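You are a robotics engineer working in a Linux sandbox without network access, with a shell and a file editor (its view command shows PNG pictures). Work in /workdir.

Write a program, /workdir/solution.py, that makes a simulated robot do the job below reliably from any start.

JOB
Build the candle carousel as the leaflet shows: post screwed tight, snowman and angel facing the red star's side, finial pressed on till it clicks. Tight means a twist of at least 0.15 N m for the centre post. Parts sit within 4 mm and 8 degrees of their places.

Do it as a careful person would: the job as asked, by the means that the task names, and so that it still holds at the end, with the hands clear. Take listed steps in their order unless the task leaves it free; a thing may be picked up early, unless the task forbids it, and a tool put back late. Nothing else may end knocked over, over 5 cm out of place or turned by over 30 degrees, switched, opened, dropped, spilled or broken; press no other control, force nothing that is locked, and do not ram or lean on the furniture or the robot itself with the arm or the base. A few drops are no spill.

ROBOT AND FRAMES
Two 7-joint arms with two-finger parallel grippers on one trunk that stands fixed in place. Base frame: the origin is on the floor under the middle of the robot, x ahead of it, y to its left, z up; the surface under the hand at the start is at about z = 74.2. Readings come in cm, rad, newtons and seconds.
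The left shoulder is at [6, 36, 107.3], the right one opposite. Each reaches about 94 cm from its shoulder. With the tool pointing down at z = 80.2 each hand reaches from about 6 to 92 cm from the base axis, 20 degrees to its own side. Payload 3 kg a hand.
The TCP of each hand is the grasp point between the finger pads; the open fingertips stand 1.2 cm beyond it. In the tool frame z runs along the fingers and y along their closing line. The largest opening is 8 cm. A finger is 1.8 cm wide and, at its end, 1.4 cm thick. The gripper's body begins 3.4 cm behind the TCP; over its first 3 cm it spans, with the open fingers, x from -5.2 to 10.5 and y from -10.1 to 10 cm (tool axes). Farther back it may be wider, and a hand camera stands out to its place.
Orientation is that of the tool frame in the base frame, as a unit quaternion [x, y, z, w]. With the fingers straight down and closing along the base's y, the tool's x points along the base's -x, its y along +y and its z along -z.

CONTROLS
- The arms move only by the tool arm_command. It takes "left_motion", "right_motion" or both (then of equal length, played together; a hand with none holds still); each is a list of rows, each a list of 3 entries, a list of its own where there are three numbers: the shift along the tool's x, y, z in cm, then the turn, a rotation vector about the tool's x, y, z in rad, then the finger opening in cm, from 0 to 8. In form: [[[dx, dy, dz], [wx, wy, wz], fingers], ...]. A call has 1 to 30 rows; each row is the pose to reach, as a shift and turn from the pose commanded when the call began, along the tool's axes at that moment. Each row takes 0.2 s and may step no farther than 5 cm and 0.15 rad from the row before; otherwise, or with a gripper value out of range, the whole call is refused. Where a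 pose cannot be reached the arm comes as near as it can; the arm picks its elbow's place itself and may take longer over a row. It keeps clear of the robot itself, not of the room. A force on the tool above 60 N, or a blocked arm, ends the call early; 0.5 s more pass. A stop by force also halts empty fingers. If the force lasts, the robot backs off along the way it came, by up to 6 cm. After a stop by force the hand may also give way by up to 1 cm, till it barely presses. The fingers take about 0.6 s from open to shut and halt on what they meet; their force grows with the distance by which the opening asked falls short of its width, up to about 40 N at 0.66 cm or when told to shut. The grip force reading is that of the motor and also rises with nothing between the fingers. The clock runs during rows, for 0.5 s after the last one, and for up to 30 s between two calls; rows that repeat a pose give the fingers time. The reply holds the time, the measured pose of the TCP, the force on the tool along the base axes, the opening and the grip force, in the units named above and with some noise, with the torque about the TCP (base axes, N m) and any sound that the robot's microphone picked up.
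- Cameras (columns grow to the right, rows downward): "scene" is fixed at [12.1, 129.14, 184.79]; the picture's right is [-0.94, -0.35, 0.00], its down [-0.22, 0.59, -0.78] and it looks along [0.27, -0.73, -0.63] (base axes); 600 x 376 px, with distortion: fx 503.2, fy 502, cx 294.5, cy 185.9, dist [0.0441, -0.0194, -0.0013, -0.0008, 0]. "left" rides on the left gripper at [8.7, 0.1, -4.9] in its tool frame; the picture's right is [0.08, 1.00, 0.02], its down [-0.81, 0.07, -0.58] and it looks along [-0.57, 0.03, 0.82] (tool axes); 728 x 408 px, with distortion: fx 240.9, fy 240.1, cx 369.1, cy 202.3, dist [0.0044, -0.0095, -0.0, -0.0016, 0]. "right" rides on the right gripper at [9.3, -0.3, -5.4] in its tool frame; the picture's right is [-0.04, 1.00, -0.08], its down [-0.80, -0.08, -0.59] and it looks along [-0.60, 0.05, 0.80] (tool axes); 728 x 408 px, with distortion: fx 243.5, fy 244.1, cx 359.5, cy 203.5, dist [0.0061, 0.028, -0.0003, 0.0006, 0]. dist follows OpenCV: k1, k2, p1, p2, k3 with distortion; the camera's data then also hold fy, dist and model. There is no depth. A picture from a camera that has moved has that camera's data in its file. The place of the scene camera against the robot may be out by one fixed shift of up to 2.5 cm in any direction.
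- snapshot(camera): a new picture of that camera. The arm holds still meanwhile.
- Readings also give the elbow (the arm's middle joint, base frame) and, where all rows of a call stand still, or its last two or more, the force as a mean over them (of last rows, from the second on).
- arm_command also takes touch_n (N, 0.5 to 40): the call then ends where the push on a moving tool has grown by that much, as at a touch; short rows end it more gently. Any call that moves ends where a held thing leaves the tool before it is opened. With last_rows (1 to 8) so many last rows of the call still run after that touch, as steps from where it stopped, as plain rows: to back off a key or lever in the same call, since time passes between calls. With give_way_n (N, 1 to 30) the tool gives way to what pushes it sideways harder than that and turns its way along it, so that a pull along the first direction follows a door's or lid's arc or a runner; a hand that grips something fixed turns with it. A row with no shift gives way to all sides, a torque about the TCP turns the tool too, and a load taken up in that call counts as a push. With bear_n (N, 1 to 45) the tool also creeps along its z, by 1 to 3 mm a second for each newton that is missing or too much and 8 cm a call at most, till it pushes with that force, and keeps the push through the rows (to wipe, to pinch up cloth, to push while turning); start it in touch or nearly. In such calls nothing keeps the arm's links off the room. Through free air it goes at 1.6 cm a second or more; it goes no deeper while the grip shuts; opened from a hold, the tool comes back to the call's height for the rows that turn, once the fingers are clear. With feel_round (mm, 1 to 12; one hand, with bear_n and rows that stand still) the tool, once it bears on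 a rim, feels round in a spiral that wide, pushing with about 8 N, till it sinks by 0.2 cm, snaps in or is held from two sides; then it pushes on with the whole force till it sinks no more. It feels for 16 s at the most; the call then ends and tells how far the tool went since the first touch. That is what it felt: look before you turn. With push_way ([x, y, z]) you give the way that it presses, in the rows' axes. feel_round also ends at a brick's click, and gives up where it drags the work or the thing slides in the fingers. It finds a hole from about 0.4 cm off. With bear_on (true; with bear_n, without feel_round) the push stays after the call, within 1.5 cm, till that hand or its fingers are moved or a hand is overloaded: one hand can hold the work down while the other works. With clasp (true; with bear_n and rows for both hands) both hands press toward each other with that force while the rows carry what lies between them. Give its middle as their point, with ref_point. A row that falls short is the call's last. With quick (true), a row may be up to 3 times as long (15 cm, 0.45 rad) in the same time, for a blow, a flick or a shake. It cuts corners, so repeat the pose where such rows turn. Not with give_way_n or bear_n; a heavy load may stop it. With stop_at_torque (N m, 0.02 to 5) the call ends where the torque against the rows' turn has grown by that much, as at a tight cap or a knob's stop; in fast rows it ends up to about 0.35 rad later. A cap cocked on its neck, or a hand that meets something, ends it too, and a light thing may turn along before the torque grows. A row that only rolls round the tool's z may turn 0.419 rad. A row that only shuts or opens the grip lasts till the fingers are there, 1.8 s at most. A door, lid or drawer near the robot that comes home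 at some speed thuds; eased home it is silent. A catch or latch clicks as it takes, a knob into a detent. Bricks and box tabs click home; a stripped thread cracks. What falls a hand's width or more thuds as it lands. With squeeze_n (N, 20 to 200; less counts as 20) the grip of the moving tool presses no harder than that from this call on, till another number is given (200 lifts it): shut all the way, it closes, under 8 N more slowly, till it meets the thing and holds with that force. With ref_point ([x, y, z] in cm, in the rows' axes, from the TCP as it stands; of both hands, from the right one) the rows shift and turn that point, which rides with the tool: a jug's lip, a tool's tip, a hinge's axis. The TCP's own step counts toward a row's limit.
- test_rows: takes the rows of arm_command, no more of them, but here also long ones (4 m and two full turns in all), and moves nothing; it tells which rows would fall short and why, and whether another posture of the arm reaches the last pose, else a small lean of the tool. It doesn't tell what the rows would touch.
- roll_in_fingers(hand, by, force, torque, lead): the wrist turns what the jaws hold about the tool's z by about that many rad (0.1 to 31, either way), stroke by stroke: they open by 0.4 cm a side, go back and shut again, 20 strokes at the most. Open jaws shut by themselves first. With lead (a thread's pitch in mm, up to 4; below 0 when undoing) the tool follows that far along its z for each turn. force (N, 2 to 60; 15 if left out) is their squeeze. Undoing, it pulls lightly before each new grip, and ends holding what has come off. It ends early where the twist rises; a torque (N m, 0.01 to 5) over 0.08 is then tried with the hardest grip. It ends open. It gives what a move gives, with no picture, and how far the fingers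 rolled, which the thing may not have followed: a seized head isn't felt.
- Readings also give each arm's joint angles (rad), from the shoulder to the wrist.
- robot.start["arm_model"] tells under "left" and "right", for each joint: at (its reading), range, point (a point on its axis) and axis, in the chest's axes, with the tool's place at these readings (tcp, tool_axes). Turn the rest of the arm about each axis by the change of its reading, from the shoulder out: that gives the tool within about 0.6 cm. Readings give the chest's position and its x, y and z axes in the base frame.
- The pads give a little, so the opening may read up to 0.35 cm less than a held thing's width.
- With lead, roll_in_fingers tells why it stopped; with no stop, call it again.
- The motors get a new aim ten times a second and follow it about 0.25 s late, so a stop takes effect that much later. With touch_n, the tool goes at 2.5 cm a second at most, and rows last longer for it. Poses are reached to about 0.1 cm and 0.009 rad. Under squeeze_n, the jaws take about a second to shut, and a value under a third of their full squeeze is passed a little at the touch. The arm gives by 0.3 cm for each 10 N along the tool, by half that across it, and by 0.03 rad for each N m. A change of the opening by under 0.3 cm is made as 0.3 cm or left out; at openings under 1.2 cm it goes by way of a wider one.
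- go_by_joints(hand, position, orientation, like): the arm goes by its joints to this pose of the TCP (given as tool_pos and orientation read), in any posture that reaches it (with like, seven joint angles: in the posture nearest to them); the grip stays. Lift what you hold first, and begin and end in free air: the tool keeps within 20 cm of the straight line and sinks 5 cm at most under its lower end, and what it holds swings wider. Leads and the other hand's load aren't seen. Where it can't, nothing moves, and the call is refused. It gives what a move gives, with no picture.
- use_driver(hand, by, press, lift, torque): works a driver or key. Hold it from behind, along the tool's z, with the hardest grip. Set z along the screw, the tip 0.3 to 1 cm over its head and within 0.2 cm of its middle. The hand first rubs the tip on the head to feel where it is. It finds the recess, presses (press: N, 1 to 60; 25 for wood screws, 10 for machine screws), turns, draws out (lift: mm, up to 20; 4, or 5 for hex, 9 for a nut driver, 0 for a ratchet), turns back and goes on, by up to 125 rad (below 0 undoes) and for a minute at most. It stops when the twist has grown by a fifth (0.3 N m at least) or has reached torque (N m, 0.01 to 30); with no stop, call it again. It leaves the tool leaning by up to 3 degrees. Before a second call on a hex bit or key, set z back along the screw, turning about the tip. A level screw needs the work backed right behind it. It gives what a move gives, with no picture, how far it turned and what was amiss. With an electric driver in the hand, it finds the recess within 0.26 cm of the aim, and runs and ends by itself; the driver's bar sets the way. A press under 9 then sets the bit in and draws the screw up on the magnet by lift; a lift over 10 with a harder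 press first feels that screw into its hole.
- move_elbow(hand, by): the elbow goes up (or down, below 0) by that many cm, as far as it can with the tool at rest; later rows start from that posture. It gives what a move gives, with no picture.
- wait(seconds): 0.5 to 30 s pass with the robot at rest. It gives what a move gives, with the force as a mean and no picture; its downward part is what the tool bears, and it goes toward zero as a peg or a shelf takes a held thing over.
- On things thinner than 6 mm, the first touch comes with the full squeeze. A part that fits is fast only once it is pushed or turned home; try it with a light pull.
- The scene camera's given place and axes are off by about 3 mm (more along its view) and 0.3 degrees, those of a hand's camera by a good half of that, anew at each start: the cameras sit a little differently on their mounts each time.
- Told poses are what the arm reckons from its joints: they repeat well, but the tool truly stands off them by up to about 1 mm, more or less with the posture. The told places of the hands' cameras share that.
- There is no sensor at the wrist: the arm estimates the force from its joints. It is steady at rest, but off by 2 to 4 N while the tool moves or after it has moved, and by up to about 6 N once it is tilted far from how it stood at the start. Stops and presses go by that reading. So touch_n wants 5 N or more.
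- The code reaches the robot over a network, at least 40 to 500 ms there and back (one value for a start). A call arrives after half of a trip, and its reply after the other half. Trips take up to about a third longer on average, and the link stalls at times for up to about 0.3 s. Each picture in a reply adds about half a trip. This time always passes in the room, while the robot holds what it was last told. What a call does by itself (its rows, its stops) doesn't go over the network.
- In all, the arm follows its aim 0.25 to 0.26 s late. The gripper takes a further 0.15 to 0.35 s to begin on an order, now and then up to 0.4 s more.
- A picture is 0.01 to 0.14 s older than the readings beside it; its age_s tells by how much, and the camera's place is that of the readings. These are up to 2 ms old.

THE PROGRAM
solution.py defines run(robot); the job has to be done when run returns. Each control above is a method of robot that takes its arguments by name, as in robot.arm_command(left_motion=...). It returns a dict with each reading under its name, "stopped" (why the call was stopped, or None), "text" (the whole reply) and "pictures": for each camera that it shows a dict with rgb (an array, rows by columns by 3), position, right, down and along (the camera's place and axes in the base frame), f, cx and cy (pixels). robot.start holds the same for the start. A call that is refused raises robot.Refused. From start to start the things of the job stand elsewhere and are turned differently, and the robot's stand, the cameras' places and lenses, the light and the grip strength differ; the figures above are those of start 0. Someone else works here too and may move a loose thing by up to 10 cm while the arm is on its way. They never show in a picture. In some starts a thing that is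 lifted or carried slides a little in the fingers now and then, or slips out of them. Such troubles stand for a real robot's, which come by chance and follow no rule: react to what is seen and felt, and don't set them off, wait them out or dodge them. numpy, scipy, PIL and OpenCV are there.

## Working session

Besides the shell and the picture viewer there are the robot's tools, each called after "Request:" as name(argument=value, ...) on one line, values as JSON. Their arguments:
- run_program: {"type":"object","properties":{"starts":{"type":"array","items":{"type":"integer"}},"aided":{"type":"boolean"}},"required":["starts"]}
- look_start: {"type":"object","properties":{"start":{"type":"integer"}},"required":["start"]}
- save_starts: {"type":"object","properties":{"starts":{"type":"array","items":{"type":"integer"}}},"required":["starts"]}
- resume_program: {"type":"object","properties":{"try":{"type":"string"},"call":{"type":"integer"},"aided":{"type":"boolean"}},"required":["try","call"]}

Start 0 reads:
t: 0.0
left_tool_pos: [55.8, 20.57, 108.41]
left_orientation: [-0.001, 1.0, -0.001, 0.0]
left_contact_force: [0.0, 0.0, 0.0]
left_wrist_torque: [0.0, 0.0, 0.0]
left_gripper_width: 8.0
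left_grasp_force: 0.0
left_joint angles: [0.208, -0.087, 0.091, 2.138, 0.01, 1.089, 0.295]
left_elbow: [11.08, 34.2, 139.52]
right_tool_pos: [47.44, -22.25, 107.52]
right_orientation: [0.001, 1.0, 0.0, -0.001]
right_contact_force: [0.0, 0.0, 0.0]
right_wrist_torque: [0.0, 0.0, 0.0]
right_gripper_width: 8.0
right_grasp_force: 0.1
right_joint angles: [0.171, -0.34, 0.14, 2.419, 0.054, 1.061, 0.278]
right_elbow: [3.0, -35.39, 139.79]
chest position: [0.0, -0.01, 107.32]
chest axes: [[1.0, 0.0005, 0.0], [-0.0005, 1.0, 0.0], [0.0, 0.0, 1.0]]
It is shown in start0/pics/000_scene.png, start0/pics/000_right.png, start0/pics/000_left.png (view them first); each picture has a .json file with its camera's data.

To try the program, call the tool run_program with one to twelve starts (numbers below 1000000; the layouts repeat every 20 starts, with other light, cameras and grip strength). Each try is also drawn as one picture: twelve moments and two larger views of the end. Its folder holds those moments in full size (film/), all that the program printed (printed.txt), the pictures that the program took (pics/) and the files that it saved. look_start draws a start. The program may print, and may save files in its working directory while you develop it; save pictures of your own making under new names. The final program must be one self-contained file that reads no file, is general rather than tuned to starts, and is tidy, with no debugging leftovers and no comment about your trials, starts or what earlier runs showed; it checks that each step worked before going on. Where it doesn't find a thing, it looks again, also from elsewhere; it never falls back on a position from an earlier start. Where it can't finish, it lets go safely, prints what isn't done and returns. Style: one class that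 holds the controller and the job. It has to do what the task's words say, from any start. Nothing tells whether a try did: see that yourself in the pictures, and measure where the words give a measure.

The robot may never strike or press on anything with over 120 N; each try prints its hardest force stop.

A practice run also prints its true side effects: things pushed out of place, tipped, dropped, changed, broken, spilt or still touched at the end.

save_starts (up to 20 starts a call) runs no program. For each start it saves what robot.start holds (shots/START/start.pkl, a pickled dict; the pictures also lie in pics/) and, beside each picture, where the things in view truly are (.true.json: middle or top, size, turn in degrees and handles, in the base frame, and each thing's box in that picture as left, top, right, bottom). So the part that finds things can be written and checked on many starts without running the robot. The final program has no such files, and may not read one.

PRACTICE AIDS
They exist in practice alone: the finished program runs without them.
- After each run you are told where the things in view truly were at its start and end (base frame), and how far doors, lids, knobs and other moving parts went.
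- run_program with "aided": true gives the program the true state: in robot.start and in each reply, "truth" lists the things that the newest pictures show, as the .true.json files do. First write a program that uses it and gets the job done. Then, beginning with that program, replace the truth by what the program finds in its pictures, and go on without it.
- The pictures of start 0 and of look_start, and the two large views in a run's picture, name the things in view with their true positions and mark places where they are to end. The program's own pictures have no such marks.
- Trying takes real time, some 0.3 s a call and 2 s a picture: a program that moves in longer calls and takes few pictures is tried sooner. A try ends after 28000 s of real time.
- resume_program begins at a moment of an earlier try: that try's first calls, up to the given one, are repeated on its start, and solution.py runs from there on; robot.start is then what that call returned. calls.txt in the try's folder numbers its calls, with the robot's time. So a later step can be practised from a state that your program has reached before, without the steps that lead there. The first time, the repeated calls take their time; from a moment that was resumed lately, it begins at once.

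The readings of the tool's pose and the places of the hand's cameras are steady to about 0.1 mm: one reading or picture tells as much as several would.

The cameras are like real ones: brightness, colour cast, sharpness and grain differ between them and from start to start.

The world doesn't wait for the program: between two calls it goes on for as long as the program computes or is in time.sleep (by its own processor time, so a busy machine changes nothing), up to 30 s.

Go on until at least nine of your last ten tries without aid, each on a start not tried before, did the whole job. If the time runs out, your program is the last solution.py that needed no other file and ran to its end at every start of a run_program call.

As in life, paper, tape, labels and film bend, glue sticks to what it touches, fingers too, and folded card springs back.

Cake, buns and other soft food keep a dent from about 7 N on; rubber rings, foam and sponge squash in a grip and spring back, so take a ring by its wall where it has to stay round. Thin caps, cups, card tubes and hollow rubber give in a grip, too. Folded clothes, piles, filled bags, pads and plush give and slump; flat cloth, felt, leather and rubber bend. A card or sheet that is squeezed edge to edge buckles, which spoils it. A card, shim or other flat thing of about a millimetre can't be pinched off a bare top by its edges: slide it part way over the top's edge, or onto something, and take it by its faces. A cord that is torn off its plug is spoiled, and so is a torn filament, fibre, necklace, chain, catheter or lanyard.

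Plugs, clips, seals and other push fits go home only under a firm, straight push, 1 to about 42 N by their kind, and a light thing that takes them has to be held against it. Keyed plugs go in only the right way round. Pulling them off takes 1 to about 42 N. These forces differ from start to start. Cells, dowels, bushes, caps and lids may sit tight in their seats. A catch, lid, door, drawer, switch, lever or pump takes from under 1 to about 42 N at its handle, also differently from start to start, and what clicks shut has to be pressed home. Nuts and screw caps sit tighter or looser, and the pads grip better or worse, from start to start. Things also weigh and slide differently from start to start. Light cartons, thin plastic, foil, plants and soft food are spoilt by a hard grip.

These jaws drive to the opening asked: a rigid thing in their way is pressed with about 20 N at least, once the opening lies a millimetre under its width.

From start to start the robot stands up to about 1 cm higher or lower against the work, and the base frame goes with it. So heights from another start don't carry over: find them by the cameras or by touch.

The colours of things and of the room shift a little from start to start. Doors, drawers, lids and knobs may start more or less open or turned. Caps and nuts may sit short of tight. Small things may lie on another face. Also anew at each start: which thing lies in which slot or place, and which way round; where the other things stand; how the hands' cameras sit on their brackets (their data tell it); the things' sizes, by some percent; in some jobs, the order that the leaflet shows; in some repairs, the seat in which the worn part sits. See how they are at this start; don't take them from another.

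```bash
cd /workdir; ls -laR . | head -50; cat start0/pics/*.json; nproc; free -g; python3 -c "import cv2, scipy, numpy; print(cv2.__version__, scipy.__version__, numpy.__version__)"
```

```text
.:
total 16
drwxr-xr-x  4 agent agent 4096 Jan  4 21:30 .
drwxr-xr-x 22 root  root  4096 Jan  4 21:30 ..
drwxr-xr-x  2 agent agent 4096 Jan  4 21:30 pics
drwxr-xr-x  3 agent agent 4096 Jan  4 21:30 start0

./pics:
total 8
drwxr-xr-x 2 agent agent 4096 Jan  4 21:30 .
drwxr-xr-x 4 agent agent 4096 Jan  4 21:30 ..

./start0:
total 12
drwxr-xr-x 3 agent agent 4096 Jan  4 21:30 .
drwxr-xr-x 4 agent agent 4096 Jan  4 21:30 ..
drwxr-xr-x 2 agent agent 4096 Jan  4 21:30 pics

./start0/pics:
total 1120
drwxr-xr-x 2 agent agent   4096 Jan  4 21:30 .
drwxr-xr-x 3 agent agent   4096 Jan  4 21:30 ..
-rw-r--r-- 1 agent agent    271 Jan  1  1970 000_left.json
-rw-r--r-- 1 agent agent 462562 Jan  1  1970 000_left.png
-rw-r--r-- 1 agent agent    271 Jan  1  1970 000_right.json
-rw-r--r-- 1 agent agent 318005 Jan  1  1970 000_right.png
-rw-r--r-- 1 agent agent    276 Jan  1  1970 000_scene.json
-rw-r--r-- 1 agent agent 342479 Jan  1  1970 000_scene.png
{"position": [47.13, 20.66, 113.38], "right": [-0.0759, 0.9968, -0.0229], "down": [0.814, 0.0751, 0.576], "along": [0.5759, 0.025, -0.8172], "f": 240.9, "cx": 369.1, "cy": 202.3, "fy": 240.1, "dist": [0.0044, -0.0095, -0.0, -0.0016, 0], "model": "radial", "age_s": 0.047}{"position": [38.2, -22.41, 112.95], "right": [0.0386, 0.9959, 0.0821], "down": [0.8004, -0.08, 0.5941], "along": [0.5982, 0.0428, -0.8002], "f": 243.5, "cx": 359.5, "cy": 203.5, "fy": 244.1, "dist": [0.0061, 0.028, -0.0003, 0.0006, 0], "model": "radial", "age_s": 0.035}{"position": [12.1, 129.14, 184.79], "right": [-0.9375, -0.3481, 0.0], "down": [-0.2181, 0.5873, -0.7794], "along":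 [0.2713, -0.7307, -0.6265], "f": 503.2, "cx": 294.5, "cy": 185.9, "fy": 502.0, "dist": [0.0441, -0.0194, -0.0013, -0.0008, 0], "model": "radial", "age_s": 0.05}2
               total        used        free      shared  buff/cache   available
Mem:               3           0           3           0           0           3
Swap:              0           0           0
4.12.0 1.16.1 2.3.5
```

View /workdir/start0/pics/000_scene.png

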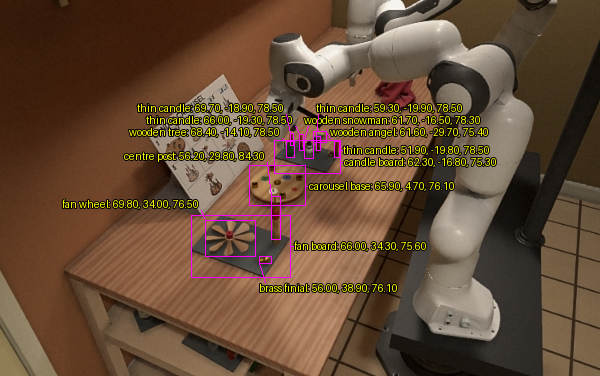

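View /workdir/start0/pics/000_right.png

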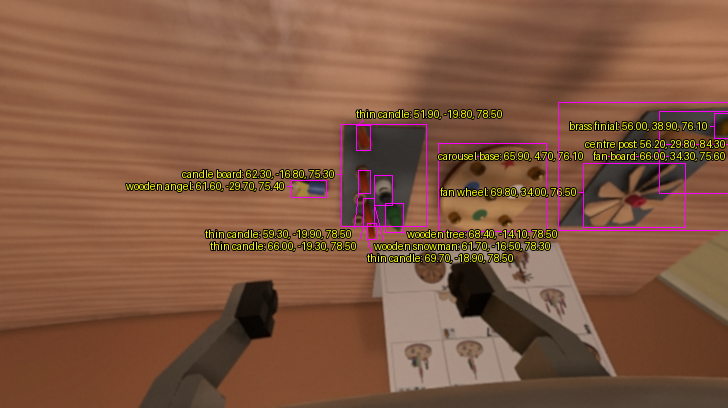

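View /workdir/start0/pics/000_left.png

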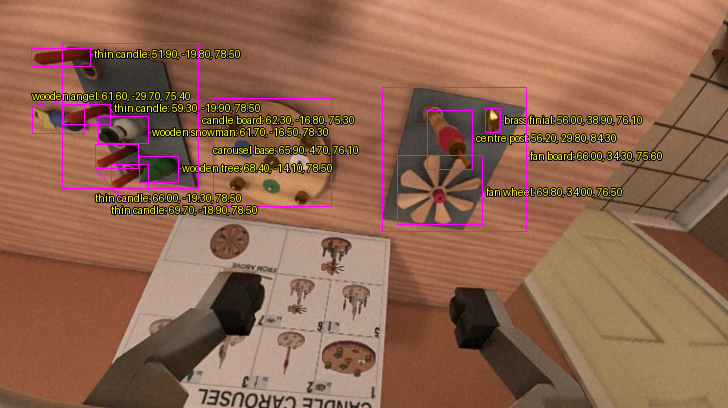

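Request:
save_starts(starts=[0,1,2,3,4,5,6,7,8,9,10,11,12,13,14,15,16,17,18,19])

```text
shots/0: start.pkl, pics/000_scene.true.json, pics/000_right.true.json, pics/000_left.true.json
shots/1: start.pkl, pics/000_scene.true.json, pics/000_right.true.json, pics/000_left.true.json
shots/2: start.pkl, pics/000_scene.true.json, pics/000_right.true.json, pics/000_left.true.json
shots/3: start.pkl, pics/000_scene.true.json, pics/000_right.true.json, pics/000_left.true.json
shots/4: start.pkl, pics/000_scene.true.json, pics/000_right.true.json, pics/000_left.true.json
shots/5: start.pkl, pics/000_scene.true.json, pics/000_right.true.json, pics/000_left.true.json
shots/6: start.pkl, pics/000_scene.true.json, pics/000_right.true.json, pics/000_left.true.json
shots/7: start.pkl, pics/000_scene.true.json, pics/000_right.true.json, pics/000_left.true.json
shots/8: start.pkl, pics/000_scene.true.json, pics/000_right.true.json, pics/000_left.true.json
shots/9: start.pkl, pics/000_scene.true.json, pics/000_right.true.json, pics/000_left.true.json
shots/10: start.pkl, pics/000_scene.true.json, pics/000_right.true.json, pics/000_left.true.json
shots/11: start.pkl, pics/000_scene.true.json, pics/000_right.true.json, pics/000_left.true.json
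shots/12: start.pkl, pics/000_scene.true.json, pics/000_right.true.json, pics/000_left.true.json
shots/13: start.pkl, pics/000_scene.true.json, pics/000_right.true.json, pics/000_left.true.json
shots/14: start.pkl, pics/000_scene.true.json, pics/000_right.true.json, pics/000_left.true.json
shots/15: start.pkl, pics/000_scene.true.json, pics/000_right.true.json, pics/000_left.true.json
shots/16: start.pkl, pics/000_scene.true.json, pics/000_right.true.json, pics/000_left.true.json
shots/17: start.pkl, pics/000_scene.true.json, pics/000_right.true.json, pics/000_left.true.json
shots/18: start.pkl, pics/000_scene.true.json, pics/000_right.true.json, pics/000_left.true.json
shots/19: start.pkl, pics/000_scene.true.json, pics/000_right.true.json, pics/000_left.true.json
```

```bash
cd /workdir; ls -R shots | head -30; for f in shots/0/pics/*.true.json; do echo $f; cat $f; echo; done
```

```text
shots:
0
1
10
11
12
13
14
15
16
17
18
19
2
3
4
5
6
7
8
9

shots/0:
pics
start.pkl

shots/0/pics:
000_left.json
000_left.png
000_left.true.json
shots/0/pics/000_left.true.json
{"time_s": 0.0, "things": [{"name": "carousel base", "centre": [65.9, 4.7, 76.1], "size": [19.2, 19.2, 3.8], "yaw": -100.0, "tilt": 0, "foot_top_z": [74.2, 78.0], "box": [213, 98, 331, 206]}, {"name": "fan wheel", "centre": [69.8, 34.0, 76.5], "size": [15.5, 15.5, 2.7], "yaw": -68.0, "tilt": 0, "foot_top_z": [75.1, 77.8], "box": [397, 155, 482, 224]}, {"name": "wooden tree", "centre": [68.4, -14.1, 78.5], "size": [3.1, 3.1, 6.7], "yaw": -25.0, "tilt": 0, "foot_top_z": [75.1, 81.8], "box": [139, 156, 178, 182]}, {"name": "wooden snowman", "centre": [61.7, -16.5, 78.3], "size": [3.0, 3.0, 6.3], "yaw": 113.0, "tilt": 0, "foot_top_z": [75.1, 81.5], "box": [98, 116, 148, 143]}, {"name": "wooden angel", "centre": [61.6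, -29.7, 75.4], "size": [3.7, 2.6, 6.0], "yaw": -11.0, "tilt": 93, "foot_top_z": [73.8, 77.1], "box": [32, 105, 84, 133]}, {"name": "thin candle", "centre": [51.9, -19.8, 78.5], "size": [1.3, 1.3, 6.7], "yaw": 57.0, "tilt": 0, "foot_top_z": [75.1, 81.8], "box": [31, 48, 90, 66]}, {"name": "thin candle", "centre": [59.3, -19.9, 78.5], "size": [1.3, 1.3, 6.7], "yaw": 46.0, "tilt": 0, "foot_top_z": [75.1, 81.8], "box": [63, 104, 110, 124]}, {"name": "thin candle", "centre": [66.0, -19.3, 78.5], "size": [1.3, 1.3, 6.7], "yaw": -147.0, "tilt": 0, "foot_top_z": [75.1, 81.8], "box": [95, 144, 138, 168]}, {"name": "thin candle", "centre": [69.7, -18.9, 78.5], "size": [1.3, 1.3, 6.7], "yaw": 108.0, "tilt": 0, "foot_top_z": [75.1, 81.8], "box": [111, 164, 148, 188]}, {"name": "centre post", "centre": [56.2, 29.8, 84.3], "size": [2.5, 2.5, 18.3], "yaw": 106.0, "tilt": 0, "foot_top_z": [75.1, 93.4], "box": [427, 110, 472, 169]}, {"name": "brass finial", "centre": [56.0, 38.9, 76.1], "size": [2.0, 2.0, 3.3], "yaw": 26.0, "tilt": 85, "foot_top_z": [75.0, 77.3], "box": [485, 108, 500, 132]}, {"name": "candle board", "centre": [62.3, -16.8, 75.3], "size": [13.5, 21.2, 2.0], "yaw": -96.0, "tilt": 0, "foot_top_z": [74.2, 76.3], "box": [62, 43, 198, 188]}, {"name": "fan board", "centre": [66.0, 34.3, 75.6], "size": [17.3, 25.0, 2.8], "yaw": -95.0, "tilt": 0, "foot_top_z": [74.2, 77.0], "box": [382, 87, 526, 231]}]}
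shots/0/pics/000_right.true.json
{"time_s": 0.0, "things": [{"name": "carousel base", "centre": [65.9, 4.7, 76.1], "size": [19.2, 19.2, 3.8], "yaw": -100.0, "tilt": 0, "foot_top_z": [74.2, 78.0], "box": [438, 143, 546, 231]}, {"name": "fan wheel", "centre": [69.8, 34.0, 76.5], "size": [15.5, 15.5, 2.7], "yaw": -68.0, "tilt": 0, "foot_top_z": [75.1, 77.8], "box": [583, 163, 685, 227]}, {"name": "wooden tree", "centre": [68.4, -14.1, 78.5], "size": [3.1, 3.1, 6.7], "yaw": -25.0, "tilt": 0, "foot_top_z": [75.1, 81.8], "box": [385, 203, 403, 232]}, {"name": "wooden snowman", "centre": [61.7, -16.5, 78.3], "size": [3.0, 3.0, 6.3], "yaw": 113.0, "tilt": 0, "foot_top_z": [75.1, 81.5], "box": [374, 175, 392, 205]}, {"name": "wooden angel", "centre": [61.6, -29.7, 75.4], "size": [3.7, 2.6, 6.0], "yaw": -11.0, "tilt": 93, "foot_top_z": [73.8, 77.1], "box": [291, 180, 326, 197]}, {"name": "thin candle", "centre": [51.9, -19.8, 78.5], "size": [1.3, 1.3, 6.7], "yaw": 57.0, "tilt": 0, "foot_top_z": [75.1, 81.8], "box": [356, 125, 370, 150]}, {"name": "thin candle", "centre": [59.3, -19.9, 78.5], "size": [1.3, 1.3, 6.7], "yaw": 46.0, "tilt": 0, "foot_top_z": [75.1, 81.8], "box": [358, 170, 370, 193]}, {"name": "thin candle", "centre": [66.0, -19.3, 78.5], "size": [1.3, 1.3, 6.7], "yaw": -147.0, "tilt": 0, "foot_top_z": [75.1, 81.8], "box": [363, 198, 374, 226]}, {"name": "thin candle", "centre": [69.7, -18.9, 78.5], "size": [1.3, 1.3, 6.7], "yaw": 108.0, "tilt": 0, "foot_top_z": [75.1, 81.8], "box": [367, 223, 376, 239]}, {"name": "centre post", "centre": [56.2, 29.8, 84.3], "size": [2.5, 2.5, 18.3], "yaw": 106.0, "tilt": 0, "foot_top_z": [75.1, 93.4], "box": [659, 111, 929, 193]}, {"name": "brass finial", "centre": [56.0, 38.9, 76.1], "size": [2.0, 2.0, 3.3], "yaw": 26.0, "tilt": 85,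 "foot_top_z": [75.0, 77.3], "box": [714, 113, 751, 138]}, {"name": "candle board", "centre": [62.3, -16.8, 75.3], "size": [13.5, 21.2, 2.0], "yaw": -96.0, "tilt": 0, "foot_top_z": [74.2, 76.3], "box": [341, 124, 426, 226]}, {"name": "fan board", "centre": [66.0, 34.3, 75.6], "size": [17.3, 25.0, 2.8], "yaw": -95.0, "tilt": 0, "foot_top_z": [74.2, 77.0], "box": [558, 102, 778, 230]}]}
shots/0/pics/000_scene.true.json
{"time_s": 0.0, "things": [{"name": "carousel base", "centre": [65.9, 4.7, 76.1], "size": [19.2, 19.2, 3.8], "yaw": -100.0, "tilt": 0, "foot_top_z": [74.2, 78.0], "box": [249, 165, 305, 205]}, {"name": "fan wheel", "centre": [69.8, 34.0, 76.5], "size": [15.5, 15.5, 2.7], "yaw": -68.0, "tilt": 0, "foot_top_z": [75.1, 77.8], "box": [205, 220, 255, 256]}, {"name": "wooden tree", "centre": [68.4, -14.1, 78.5], "size": [3.1, 3.1, 6.7], "yaw": -25.0, "tilt": 0, "foot_top_z": [75.1, 81.8], "box": [286, 141, 294, 157]}, {"name": "wooden snowman", "centre": [61.7, -16.5, 78.3], "size": [3.0, 3.0, 6.3], "yaw": 113.0, "tilt": 0, "foot_top_z": [75.1, 81.5], "box": [304, 140, 313, 158]}, {"name": "wooden angel", "centre": [61.6, -29.7, 75.4], "size": [3.7, 2.6, 6.0], "yaw": -11.0, "tilt": 93, "foot_top_z": [73.8, 77.1], "box": [313, 131, 326, 142]}, {"name": "thin candle", "centre": [51.9, -19.8, 78.5], "size": [1.3, 1.3, 6.7], "yaw": 57.0, "tilt": 0, "foot_top_z": [75.1, 81.8], "box": [334, 141, 339, 157]}, {"name": "thin candle", "centre": [59.3, -19.9, 78.5], "size": [1.3, 1.3, 6.7], "yaw": 46.0, "tilt": 0, "foot_top_z": [75.1, 81.8], "box": [316, 136, 320, 150]}, {"name": "thin candle", "centre": [66.0, -19.3, 78.5], "size": [1.3, 1.3, 6.7], "yaw": -147.0, "tilt": 0, "foot_top_z": [75.1, 81.8], "box": [299, 134, 303, 150]}, {"name": "thin candle", "centre": [69.7, -18.9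, 78.5], "size": [1.3, 1.3, 6.7], "yaw": 108.0, "tilt": 0, "foot_top_z": [75.1, 81.8], "box": [290, 133, 293, 145]}, {"name": "centre post", "centre": [56.2, 29.8, 84.3], "size": [2.5, 2.5, 18.3], "yaw": 106.0, "tilt": 0, "foot_top_z": [75.1, 93.4], "box": [271, 196, 280, 239]}, {"name": "brass finial", "centre": [56.0, 38.9, 76.1], "size": [2.0, 2.0, 3.3], "yaw": 26.0, "tilt": 85, "foot_top_z": [75.0, 77.3], "box": [259, 256, 271, 263]}, {"name": "candle board", "centre": [62.3, -16.8, 75.3], "size": [13.5, 21.2, 2.0], "yaw": -96.0, "tilt": 0, "foot_top_z": [74.2, 76.3], "box": [274, 140, 340, 173]}, {"name": "fan board", "centre": [66.0, 34.3, 75.6], "size": [17.3, 25.0, 2.8], "yaw": -95.0, "tilt": 0, "foot_top_z": [74.2, 77.0], "box": [191, 215, 290, 277]}]}
```

```bash
cd /workdir; cat > summ.py <<'E'
import json,glob,pickle
for s in range(20):
    th={}
    for c in ('scene','left','right'):
        for t in json.load(open(f'shots/{s}/pics/000_{c}.true.json'))['things']:
            th[(t['name'],tuple(t['centre']))]=t
    print('==',s)
    for k in sorted(th):
        t=th[k]; print('  ',t['name'].ljust(15),t['centre'],t['size'],t['yaw'],t['tilt'],t['foot_top_z'],{a:b for a,b in t.items() if a not in ('name','centre','size','yaw','tilt','foot_top_z','box')} or '')
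E
python3 summ.py | head -150; python3 -c "
import pickle
d=pickle.load(open('shots/0/start.pkl','rb'))
for k,v in d.items():
    if k!='pictures': print(k,v)
print({k:{a:(b if a!='rgb' else b.shape) for a,b in v.items()} for k,v in d['pictures'].items()})
"
```

```text
== 0
   brass finial    [56.0, 38.9, 76.1] [2.0, 2.0, 3.3] 26.0 85 [75.0, 77.3] 
   candle board    [62.3, -16.8, 75.3] [13.5, 21.2, 2.0] -96.0 0 [74.2, 76.3] 
   carousel base   [65.9, 4.7, 76.1] [19.2, 19.2, 3.8] -100.0 0 [74.2, 78.0] 
   centre post     [56.2, 29.8, 84.3] [2.5, 2.5, 18.3] 106.0 0 [75.1, 93.4] 
   fan board       [66.0, 34.3, 75.6] [17.3, 25.0, 2.8] -95.0 0 [74.2, 77.0] 
   fan wheel       [69.8, 34.0, 76.5] [15.5, 15.5, 2.7] -68.0 0 [75.1, 77.8] 
   thin candle     [51.9, -19.8, 78.5] [1.3, 1.3, 6.7] 57.0 0 [75.1, 81.8] 
   thin candle     [59.3, -19.9, 78.5] [1.3, 1.3, 6.7] 46.0 0 [75.1, 81.8] 
   thin candle     [66.0, -19.3, 78.5] [1.3, 1.3, 6.7] -147.0 0 [75.1, 81.8] 
   thin candle     [69.7, -18.9, 78.5] [1.3, 1.3, 6.7] 108.0 0 [75.1, 81.8] 
   wooden angel    [61.6, -29.7, 75.4] [3.7, 2.6, 6.0] -11.0 93 [73.8, 77.1] 
   wooden snowman  [61.7, -16.5, 78.3] [3.0, 3.0, 6.3] 113.0 0 [75.1, 81.5] 
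   wooden tree     [68.4, -14.1, 78.5] [3.1, 3.1, 6.7] -25.0 0 [75.1, 81.8] 
== 1
   brass finial    [54.5, 47.4, 74.6] [2.0, 2.0, 3.3] -116.0 85 [73.4, 75.8] 
   candle board    [72.4, -3.4, 74.6] [13.5, 21.2, 2.0] -80.0 0 [73.6, 75.6] 
   carousel base   [68.9, 20.3, 75.5] [19.3, 19.3, 3.8] -84.0 0 [73.6, 77.4] 
   centre post     [60.8, 39.0, 83.6] [2.5, 2.5, 18.3] 135.0 0 [74.5, 92.8] 
   fan board       [70.6, 43.6, 75.0] [17.4, 25.1, 2.8] -94.0 0 [73.6, 76.4] 
   fan wheel       [74.5, 43.3, 75.8] [15.5, 15.5, 2.7] 22.0 0 [74.5, 77.2] 
   thin candle     [63.8, -10.0, 77.8] [1.4, 1.4, 6.8] -27.0 0 [74.5, 81.2] 
   thin candle     [70.3, -7.2, 77.8] [1.4, 1.4, 6.8] -32.0 0 [74.5, 81.2] 
   thin candle     [77.1, -7.4, 77.8] [1.4, 1.4, 6.8] -92.0 0 [74.5, 81.2] 
   thin candle     [82.1, -3.1, 77.8] [1.4, 1.4, 6.8] 76.0 0 [74.5, 81.2] 
   wooden angel    [71.7, -2.9, 77.4] [3.7, 2.6, 6.0] 63.0 0 [74.5, 80.4] 
   wooden snowman  [69.7, 1.7, 77.6] [3.0, 3.0, 6.4] 93.0 0 [74.5, 80.8] 
   wooden tree     [66.4, -4.9, 77.8] [3.1, 3.1, 6.8] -66.0 0 [74.5, 81.2] 
== 2
   brass finial    [46.2, 30.3, 74.3] [2.0, 2.0, 3.2] 129.0 85 [73.1, 75.4] 
   candle board    [66.3, -18.2, 74.3] [13.2, 20.7, 2.0] -89.0 0 [73.3, 75.3] 
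   carousel base   [65.3, 3.5, 75.1] [18.8, 18.8, 3.7] -103.0 0 [73.3, 77.0] 
   carousel leaflet [89.2, 4.3, 87.0] [43.5, 19.9, 27.4] -89.0 0 [73.3, 100.7] 
   centre post     [51.4, 23.3, 83.1] [2.4, 2.4, 17.9] -7.0 0 [74.1, 92.0] 
   fan board       [62.7, 29.5, 74.7] [16.9, 24.5, 2.7] -90.0 0 [73.3, 76.0] 
   fan wheel       [66.6, 31.5, 75.5] [15.1, 15.1, 2.6] 18.0 0 [74.1, 76.8] 
   thin candle     [57.1, -20.4, 77.4] [1.3, 1.3, 6.6] 28.0 0 [74.1, 80.7] 
   thin candle     [62.7, -23.4, 77.4] [1.3, 1.3, 6.6] -38.0 0 [74.1, 80.7] 
   thin candle     [69.8, -19.9, 77.4] [1.3, 1.3, 6.6] 80.0 0 [74.1, 80.7] 
   thin candle     [75.4, -19.3, 77.4] [1.3, 1.3, 6.6] -110.0 0 [74.1, 80.7] 
   wooden angel    [67.7, -7.4, 75.5] [3.6, 2.5, 5.8] 1.0 68 [72.7, 78.3] 
   wooden snowman  [60.4, -17.9, 77.2] [2.9, 2.9, 6.2] 51.0 0 [74.1, 80.3] 
   wooden tree     [73.6, -15.7, 77.4] [3.0, 3.0, 6.6] -134.0 0 [74.1, 80.7] 
== 3
   brass finial    [53.1, 40.6, 74.2] [2.0, 2.0, 3.2] 54.0 85 [73.1, 75.4] 
   candle board    [70.2, -10.3, 74.2] [13.1, 20.6, 2.0] -80.0 0 [73.2, 75.2] 
   carousel base   [66.8, 13.6, 75.1] [18.7, 18.7, 3.6] 172.0 0 [73.2, 76.9] 
   centre post     [57.3, 33.3, 83.0] [2.4, 2.4, 17.7] -32.0 0 [74.1, 91.8] 
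   fan board       [69.2, 36.2, 74.6] [16.8, 24.3, 2.7] -99.0 0 [73.2, 76.0] 
   fan wheel       [72.9, 35.6, 75.4] [15.0, 15.0, 2.6] 145.0 0 [74.1, 76.7] 
   thin candle     [63.1, -12.8, 77.4] [1.3, 1.3, 6.5] 142.0 0 [74.1, 80.6] 
   thin candle     [68.2, -14.0, 77.4] [1.3, 1.3, 6.5] 37.0 0 [74.1, 80.6] 
   thin candle     [71.2, -14.0, 77.4] [1.3, 1.3, 6.5] -71.0 0 [74.1, 80.6] 
   thin candle     [77.5, -10.1, 77.4] [1.3, 1.3, 6.5] -27.0 0 [74.1, 80.6] 
   wooden angel    [66.0, -10.0, 77.0] [3.5, 2.5, 5.8] 27.0 0 [74.1, 79.9] 
   wooden snowman  [82.4, -18.8, 76.3] [2.9, 2.9, 6.2] -81.0 0 [73.2, 79.4] 
   wooden tree     [61.8, -6.7, 77.4] [3.0, 3.0, 6.5] 95.0 0 [74.1, 80.6] 
== 4
   brass finial    [63.9, 49.8, 74.1] [2.1, 2.1, 3.3] -150.0 85 [72.9, 75.3] 
   candle board    [73.9, -5.1, 74.1] [13.7, 21.6, 2.1] -86.0 0 [73.0, 75.1] 
   carousel base   [71.8, 13.0, 75.0] [19.6, 19.6, 3.8] 8.0 0 [73.0, 76.9] 
   centre post     [63.2, 27.7, 83.2] [2.5, 2.5, 18.6] 36.0 0 [73.9, 92.6] 
   fan board       [71.0, 35.8, 74.5] [17.6, 25.5, 2.8] -86.0 0 [73.0, 75.9] 
   fan wheel       [74.9, 36.0, 75.3] [15.7, 15.7, 2.7] 92.0 0 [73.9, 76.7] 
   thin candle     [64.1, -10.3, 77.4] [1.4, 1.4, 6.9] -125.0 0 [73.9, 80.8] 
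   thin candle     [69.3, -6.8, 77.4] [1.4, 1.4, 6.9] 118.0 0 [73.9, 80.8] 
   thin candle     [74.6, -7.2, 77.4] [1.4, 1.4, 6.9] 3.0 0 [73.9, 80.8] 
   thin candle     [82.4, -10.4, 77.4] [1.4, 1.4, 6.9] 60.0 0 [73.9, 80.8] 
   wooden angel    [74.5, -2.1, 77.0] [3.7, 2.6, 6.1] 135.0 0 [73.9, 80.0] 
   wooden snowman  [83.2, -0.5, 77.2] [3.0, 3.0, 6.5] 106.0 0 [73.9, 80.4] 
   wooden tree     [64.2, -5.5, 77.4] [3.1, 3.1, 6.9] 154.0 0 [73.9, 80.8] 
== 5
   brass finial    [58.3, 28.9, 75.3] [2.1, 2.1, 3.5] 81.0 85 [74.1, 76.6] 
   candle board    [64.0, -21.9, 74.4] [14.3, 22.5, 2.1] -91.0 0 [73.3, 75.5] 
   carousel base   [70.7, -2.0, 75.3] [20.4, 20.4, 4.0] -93.0 0 [73.3, 77.3] 
   carousel leaflet [94.9, 0.6, 86.0] [40.0, 18.4, 25.3] -102.0 0 [73.3, 98.6] 
   centre post     [59.0, 23.2, 84.0] [2.7, 2.7, 19.4] -149.0 0 [74.3, 93.7] 
   fan board       [70.1, 26.3, 74.8] [18.4, 26.6, 3.0] -104.0 0 [73.3, 76.3] 
   fan wheel       [74.0, 25.4, 75.7] [16.4, 16.4, 2.9] -16.0 0 [74.3, 77.1] 
   thin candle     [54.5, -22.8, 77.8] [1.4, 1.4, 7.2] -55.0 0 [74.3, 81.4] 
   thin candle     [61.1, -25.4, 77.8] [1.4, 1.4, 7.2] 18.0 0 [74.3, 81.4] 
   thin candle     [64.6, -27.5, 77.8] [1.4, 1.4, 7.2] 21.0 0 [74.3, 81.4] 
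   thin candle     [73.7, -24.0, 77.8] [1.4, 1.4, 7.2] 98.0 0 [74.3, 81.4] 
   wooden angel    [65.6, -17.0, 77.4] [3.9, 2.8, 6.3] -7.0 0 [74.3, 80.6] 
   wooden snowman  [78.8, -14.4, 74.9] [3.2, 3.2, 6.7] 102.0 90 [72.7, 77.1] 
   wooden tree     [53.1, -15.0, 77.8] [3.3, 3.3, 7.2] 47.0 0 [74.3, 81.4] 
== 6
   brass finial    [50.1, 48.9, 75.6] [2.0, 2.0, 3.2] -30.0 85 [74.1, 77.2] 
   candle board    [66.8, -3.9, 75.7] [13.3, 20.9, 2.0] -86.0 0 [74.7, 76.7] 
   carousel base   [63.3, 17.9, 76.5] [19.0, 19.0, 3.7] -67.0 0 [74.7, 78.4] 
   carousel leaflet [91.1, 21.1, 87.2] [39.8, 18.3, 25.1] -87.0 0 [74.7, 99.8] 
   centre post     [56.2, 30.4, 84.5] [2.5, 2.5, 18.0] -33.0 0 [75.5, 93.5] 
   fan board       [61.3, 39.4, 76.0] [17.1, 24.7, 2.8] -73.0 0 [74.7, 77.4] 
   fan wheel       [64.1, 42.3, 76.8] [15.2, 15.2, 2.7] -177.0 0 [75.5, 78.2] 
   thin candle     [57.8, -9.8, 78.8] [1.3, 1.3, 6.6] 51.0 0 [75.5, 82.2] 
   thin candle     [65.7, -5.1, 78.8] [1.3, 1.3, 6.6] -59.0 0 [75.5, 82.2] 
   thin candle     [70.9, -8.8, 78.8] [1.3, 1.3, 6.6] 156.0 0 [75.5, 82.2] 
   thin candle     [73.7, -8.6, 78.8] [1.3, 1.3, 6.6] 30.0 0 [75.5, 82.2] 
   wooden angel    [59.3, -1.9, 78.5] [3.6, 2.6, 5.9] -20.0 0 [75.5, 81.4] 
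   wooden snowman  [75.5, -3.9, 78.6] [2.9, 2.9, 6.3] 27.0 0 [75.5, 81.8] 
   wooden tree     [56.4, -3.4, 78.8] [3.0, 3.0, 6.6] 164.0 0 [75.5, 82.2] 
== 7
   brass finial    [44.5, 35.4, 75.4] [2.2, 2.2, 3.5] 137.0 85 [74.2, 76.7] 
   candle board    [63.8, -20.0, 75.4] [14.5, 22.7, 2.2] -108.0 0 [74.3, 76.5] 
   carousel base   [62.6, 2.6, 76.4] [20.7, 20.7, 4.0] -74.0 0 [74.3, 78.4] 
   carousel leaflet [88.8, 4.9, 87.3] [40.9, 18.8, 25.9] -92.0 0 [74.3, 100.2] 
   centre post     [52.4, 17.6, 85.1] [2.7, 2.7, 19.6] -85.0 0 [75.3, 94.9] 
   fan board       [60.1, 26.3, 75.8] [18.6, 26.9, 3.0] -71.0 0 [74.3, 77.3] 
   fan wheel       [64.0, 27.6, 76.7] [16.6, 16.6, 2.9] -99.0 0 [75.3, 78.2] 
   thin candle     [56.2, -19.7, 78.9] [1.4, 1.4, 7.2] 118.0 0 [75.3, 82.5] 
   thin candle     [60.0, -22.6, 78.9] [1.4, 1.4, 7.2] 95.0 0 [75.3, 82.5] 
   thin candle     [67.1, -23.0, 78.9] [1.4, 1.4, 7.2] 98.0 0 [75.3, 82.5] 
   thin candle     [68.5, -25.7, 78.9] [1.4, 1.4, 7.2] -148.0 0 [75.3, 82.5] 
   wooden angel    [63.2, -21.3, 78.5] [3.9, 2.8, 6.4] -18.0 0 [75.3, 81.7] 
   wooden snowman  [68.3, -15.1, 78.7] [3.2, 3.2, 6.8] -40.0 0 [75.3, 82.1] 
   wooden tree     [61.1, -13.5, 78.9] [3.3, 3.3, 7.2] 78.0 0 [75.3, 82.5] 
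== 8
   brass finial    [54.0, 54.8, 75.1] [2.1, 2.1, 3.4] 38.0 85 [73.9, 76.4] 
   candle board    [68.8, -2.2, 75.1] [14.0, 22.0, 2.1] -74.0 0 [74.1, 76.2] 
   carousel base   [58.7, 18.9, 76.0] [20.0, 20.0, 3.9] 177.0 0 [74.1, 78.0] 
   carousel leaflet [90.1, 23.0, 86.6] [39.5, 18.1, 25.0] -89.0 0 [74.1, 99.1] 
   centre post     [52.5, 37.9, 84.5] [2.6, 2.6, 19.0] 14.0 0 [75.0, 94.0] 
   fan board       [61.8, 44.3, 75.5] [18.0, 26.0, 2.9] -85.0 0 [74.1, 77.0] 
   fan wheel       [65.8, 44.6, 76.4] [16.1, 16.1, 2.8] -159.0 0 [75.0, 77.8] 
   thin candle     [63.3, -6.3, 78.5] [1.4, 1.4, 7.0] -110.0 0 [75.0, 82.0] 
   thin candle     [67.1, -6.3, 78.5] [1.4, 1.4, 7.0] -56.0 0 [75.0, 82.0] 
   thin candle     [72.5, -4.8, 78.5] [1.4, 1.4, 7.0] -135.0 0 [75.0, 82.0] 
   thin candle     [76.3, -4.9, 78.5] [1.4, 1.4, 7.0] -147.0 0 [75.0, 82.0] 
   wooden angel    [64.6, -9.0, 78.1] [3.8, 2.7, 6.2] -161.0 0 [75.0, 81.2] 
   wooden snowman  [67.2, -0.6, 78.3] [3.1, 3.1, 6.6] -144.0 0 [75.0, 81.6] 
   wooden tree     [55.1, 2.8, 77.6] [3.2, 3.2, 7.0] -79.0 0 [74.1, 81.1] 
== 9
   brass finial    [53.1, 39.8, 76.1] [2.3, 2.3, 3.7] 114.0 85 [74.8, 77.4] 
   candle board    [75.3, -7.9, 75.1] [15.1, 23.7, 2.3] -97.0 0 [74.0, 76.2] 
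   carousel base   [73.3, 14.9, 76.1] [21.6, 21.6, 4.2] -62.0 0 [74.0, 78.2] 
   centre post     [57.8, 27.8, 85.2] [2.8, 2.8, 20.5] 62.0 0 [74.9, 95.4] 
   fan board       [68.4, 37.5, 75.5] [19.4, 28.0, 3.1] -71.0 0 [74.0, 77.1] 
   fan wheel       [70.2, 38.7, 76.4] [17.3, 17.3, 3.0] -148.0 0 [74.9, 78.0] 
   thin candle     [65.8, -10.5, 78.7] [1.5, 1.5, 7.5] -17.0 0 [74.9, 82.5] 
   thin candle     [70.1, -13.0, 78.7] [1.5, 1.5, 7.5] -116.0 0 [74.9, 82.5] 
   thin candle     [76.1, -13.7, 78.7] [1.5, 1.5, 7.5] 124.0 0 [74.9, 82.5] 
   thin candle     [83.3, -10.6, 78.7] [1.5, 1.5, 7.5] 44.0 0 [74.9, 82.5] 
   wooden angel    [73.3, -2.9, 78.3] [4.1, 2.9, 6.7] 152.0 0 [74.9, 81.6] 
   wooden snowman  [80.7, -12.0, 78.5] [3.3, 3.3, 7.1] 161.0 0 [74.9, 82.1] 
   wooden tree     [65.0, -5.9, 78.7] [3.5, 3.5, 7.5] 99.0 0 [74.9, 82.5] 
== 10
   brass finial    [55.2, 36.7, 74.7] [2.3, 2.3, 3.6] 66.0 85 [73.4, 76.0] 
   candle board    [69.7, -18.1, 74.7] [15.0, 23.6, 2.3] -105.0 0 [73.6, 75.8] 
   carousel base   [69.6, 3.9, 75.7] [21.5, 21.5, 4.2] -80.0 0 [73.6, 77.7] 
   centre post     [60.8, 28.6, 84.7] [2.8, 2.8, 20.4] 105.0 0 [74.5, 94.9] 
stopped None
text t: 0.0
left_tool_pos: [55.8, 20.57, 108.41]
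left_orientation: [-0.001, 1.0, -0.001, 0.0]
left_contact_force: [0.0, 0.0, 0.0]
left_wrist_torque: [0.0, 0.0, 0.0]
left_gripper_width: 8.0
left_grasp_force: 0.0
left_joint angles: [0.208, -0.087, 0.091, 2.138, 0.01, 1.089, 0.295]
left_elbow: [11.08, 34.2, 139.52]
right_tool_pos: [47.44, -22.25, 107.52]
right_orientation: [0.001, 1.0, 0.0, -0.001]
right_contact_force: [0.0, 0.0, 0.0]
right_wrist_torque: [0.0, 0.0, 0.0]
right_gripper_width: 8.0
right_grasp_force: 0.1
right_joint angles: [0.171, -0.34, 0.14, 2.419, 0.054, 1.061, 0.278]
right_elbow: [3.0, -35.39, 139.79]
chest position: [0.0, -0.01, 107.32]
chest axes: [[1.0, 0.0005, 0.0], [-0.0005, 1.0, 0.0], [0.0, 0.0, 1.0]]
t 0.0
left_tool_pos [55.8, 20.57, 108.41]
left_orientation [-0.001, 1.0, -0.001, 0.0]
left_contact_force [0.0, 0.0, 0.0]
left_wrist_torque [0.0, 0.0, 0.0]
left_gripper_width 8.0
left_grasp_force 0.0
left_joint angles [0.208, -0.087, 0.091, 2.138, 0.01, 1.089, 0.295]
left_elbow [11.08, 34.2, 139.52]
right_tool_pos [47.44, -22.25, 107.52]
right_orientation [0.001, 1.0, 0.0, -0.001]
right_contact_force [0.0, 0.0, 0.0]
right_wrist_torque [0.0, 0.0, 0.0]
right_gripper_width 8.0
right_grasp_force 0.1
right_joint angles [0.171, -0.34, 0.14, 2.419, 0.054, 1.061, 0.278]
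right_elbow [3.0, -35.39, 139.79]
chest position [0.0, -0.01, 107.32]
chest axes [[1.0, 0.0005, 0.0], [-0.0005, 1.0, 0.0], [0.0, 0.0, 1.0]]
arm_model {'left': {'at': [0.20735, -0.08762, 0.09111, 2.13803, 0.01065, 1.08961, 0.29409], 'range': [[-2.86234, 2.86234], [-1.72788, 1.72788], [-2.86234, 2.86234], [0.10472, 3.03687], [-2.86234, 2.86234], [-0.57596, 3.12414], [-3.64774, 2.07694]], 'point': [[6.0, 36.0, 0.0], [6.0, 36.0, 0.0], [3.29, 36.57, 31.48], [11.15, 34.15, 32.2], [47.37, 23.11, 21.79], [47.37, 23.11, 21.79], [55.81, 20.55, 11.1]], 'axis': [[0.0, 0.0, -1.0], [0.2058, 0.9786, 0.0], [0.0857, -0.018, -0.9962], [0.2936, 0.9559, 0.008], [-0.849, 0.257, 0.4617], [0.2889, 0.9574, -0.0015], [-0.0009, 0.0019, 1.0]], 'slides': [False, False, False, False, False, False, False], 'tcp': [55.82, 20.53, 1.1], 'tool_axes': [[-1.0, -0.0011, -0.0009], [-0.0011, 1.0, -0.0019], [0.0009, -0.0019, -1.0]]}, 'right': {'at': [0.17139, -0.34016, 0.1391, 2.4192, 0.05393, 1.06081, 0.27838], 'range': [[-2.86234, 2.86234], [-1.72788, 1.72788], [-2.86234, 2.86234], [0.10472, 3.03687], [-2.86234, 2.86234], [-0.57596, 3.12414], [-3.64774, 2.07694]], 'point': [[6.0, -36.0, 0.0], [6.0, -36.0, 0.0], [-4.39, -37.8, 29.79], [3.01, -35.36, 32.52], [38.99, -24.68, 20.93], [38.99, -24.68, 20.93], [47.44, -22.27, 10.23]], 'axis': [[0.0, 0.0, 1.0], [-0.1706, 0.9853, 0.0], [-0.3287, -0.0569, 0.9427], [-0.2978, 0.9535, -0.0463], [0.8392, 0.2384, -0.4888], [-0.2729, 0.9621, 0.0008], [-0.0009, 0.0006, -1.0]], 'slides': [False, False, False, False, False, False, False], 'tcp': [47.43, -22.27, 0.23], 'tool_axes': [[-1.0, 0.002, 0.0009], [0.002, 1.0, 0.0006], [-0.0009, 0.0006, -1.0]]}}
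{'scene': {'position': array([ 12.1 , 129.14, 184.79]), 'right': array([-0.9375, -0.3481,  0.    ]), 'down': array([-0.2181,  0.5873, -0.7794]), 'along': array([ 0.2713, -0.7307, -0.6265]), 'f': 503.2, 'cx': 294.5, 'cy': 185.9, 'fy': 502.0, 'dist': array([ 0.0441, -0.0194, -0.0013, -0.0008,  0.    ]), 'model': 'radial', 'age_s': 0.05, 'rgb': (376, 600, 3)}, 'right': {'position': array([ 38.2 , -22.41, 112.95]), 'right': array([0.0386, 0.9959, 0.0821]), 'down': array([ 0.8004, -0.08  ,  0.5941]), 'along': array([ 0.5982,  0.0428, -0.8002]), 'f': 243.5, 'cx': 359.5, 'cy': 203.5, 'fy': 244.1, 'dist': array([ 0.0061,  0.028 , -0.0003,  0.0006,  0.    ]), 'model': 'radial', 'age_s': 0.035, 'rgb': (408, 728, 3)}, 'left': {'position': array([ 47.13,  20.66, 113.38]), 'right': array([-0.0759,  0.9968, -0.0229]), 'down': array([0.814 , 0.0751, 0.576 ]), 'along': array([ 0.5759,  0.025 , -0.8172]), 'f': 240.9, 'cx': 369.1, 'cy': 202.3, 'fy': 240.1, 'dist': array([ 0.0044, -0.0095, -0.    , -0.0016,  0.    ]), 'model': 'radial', 'age_s': 0.047, 'rgb': (408, 728, 3)}}
```

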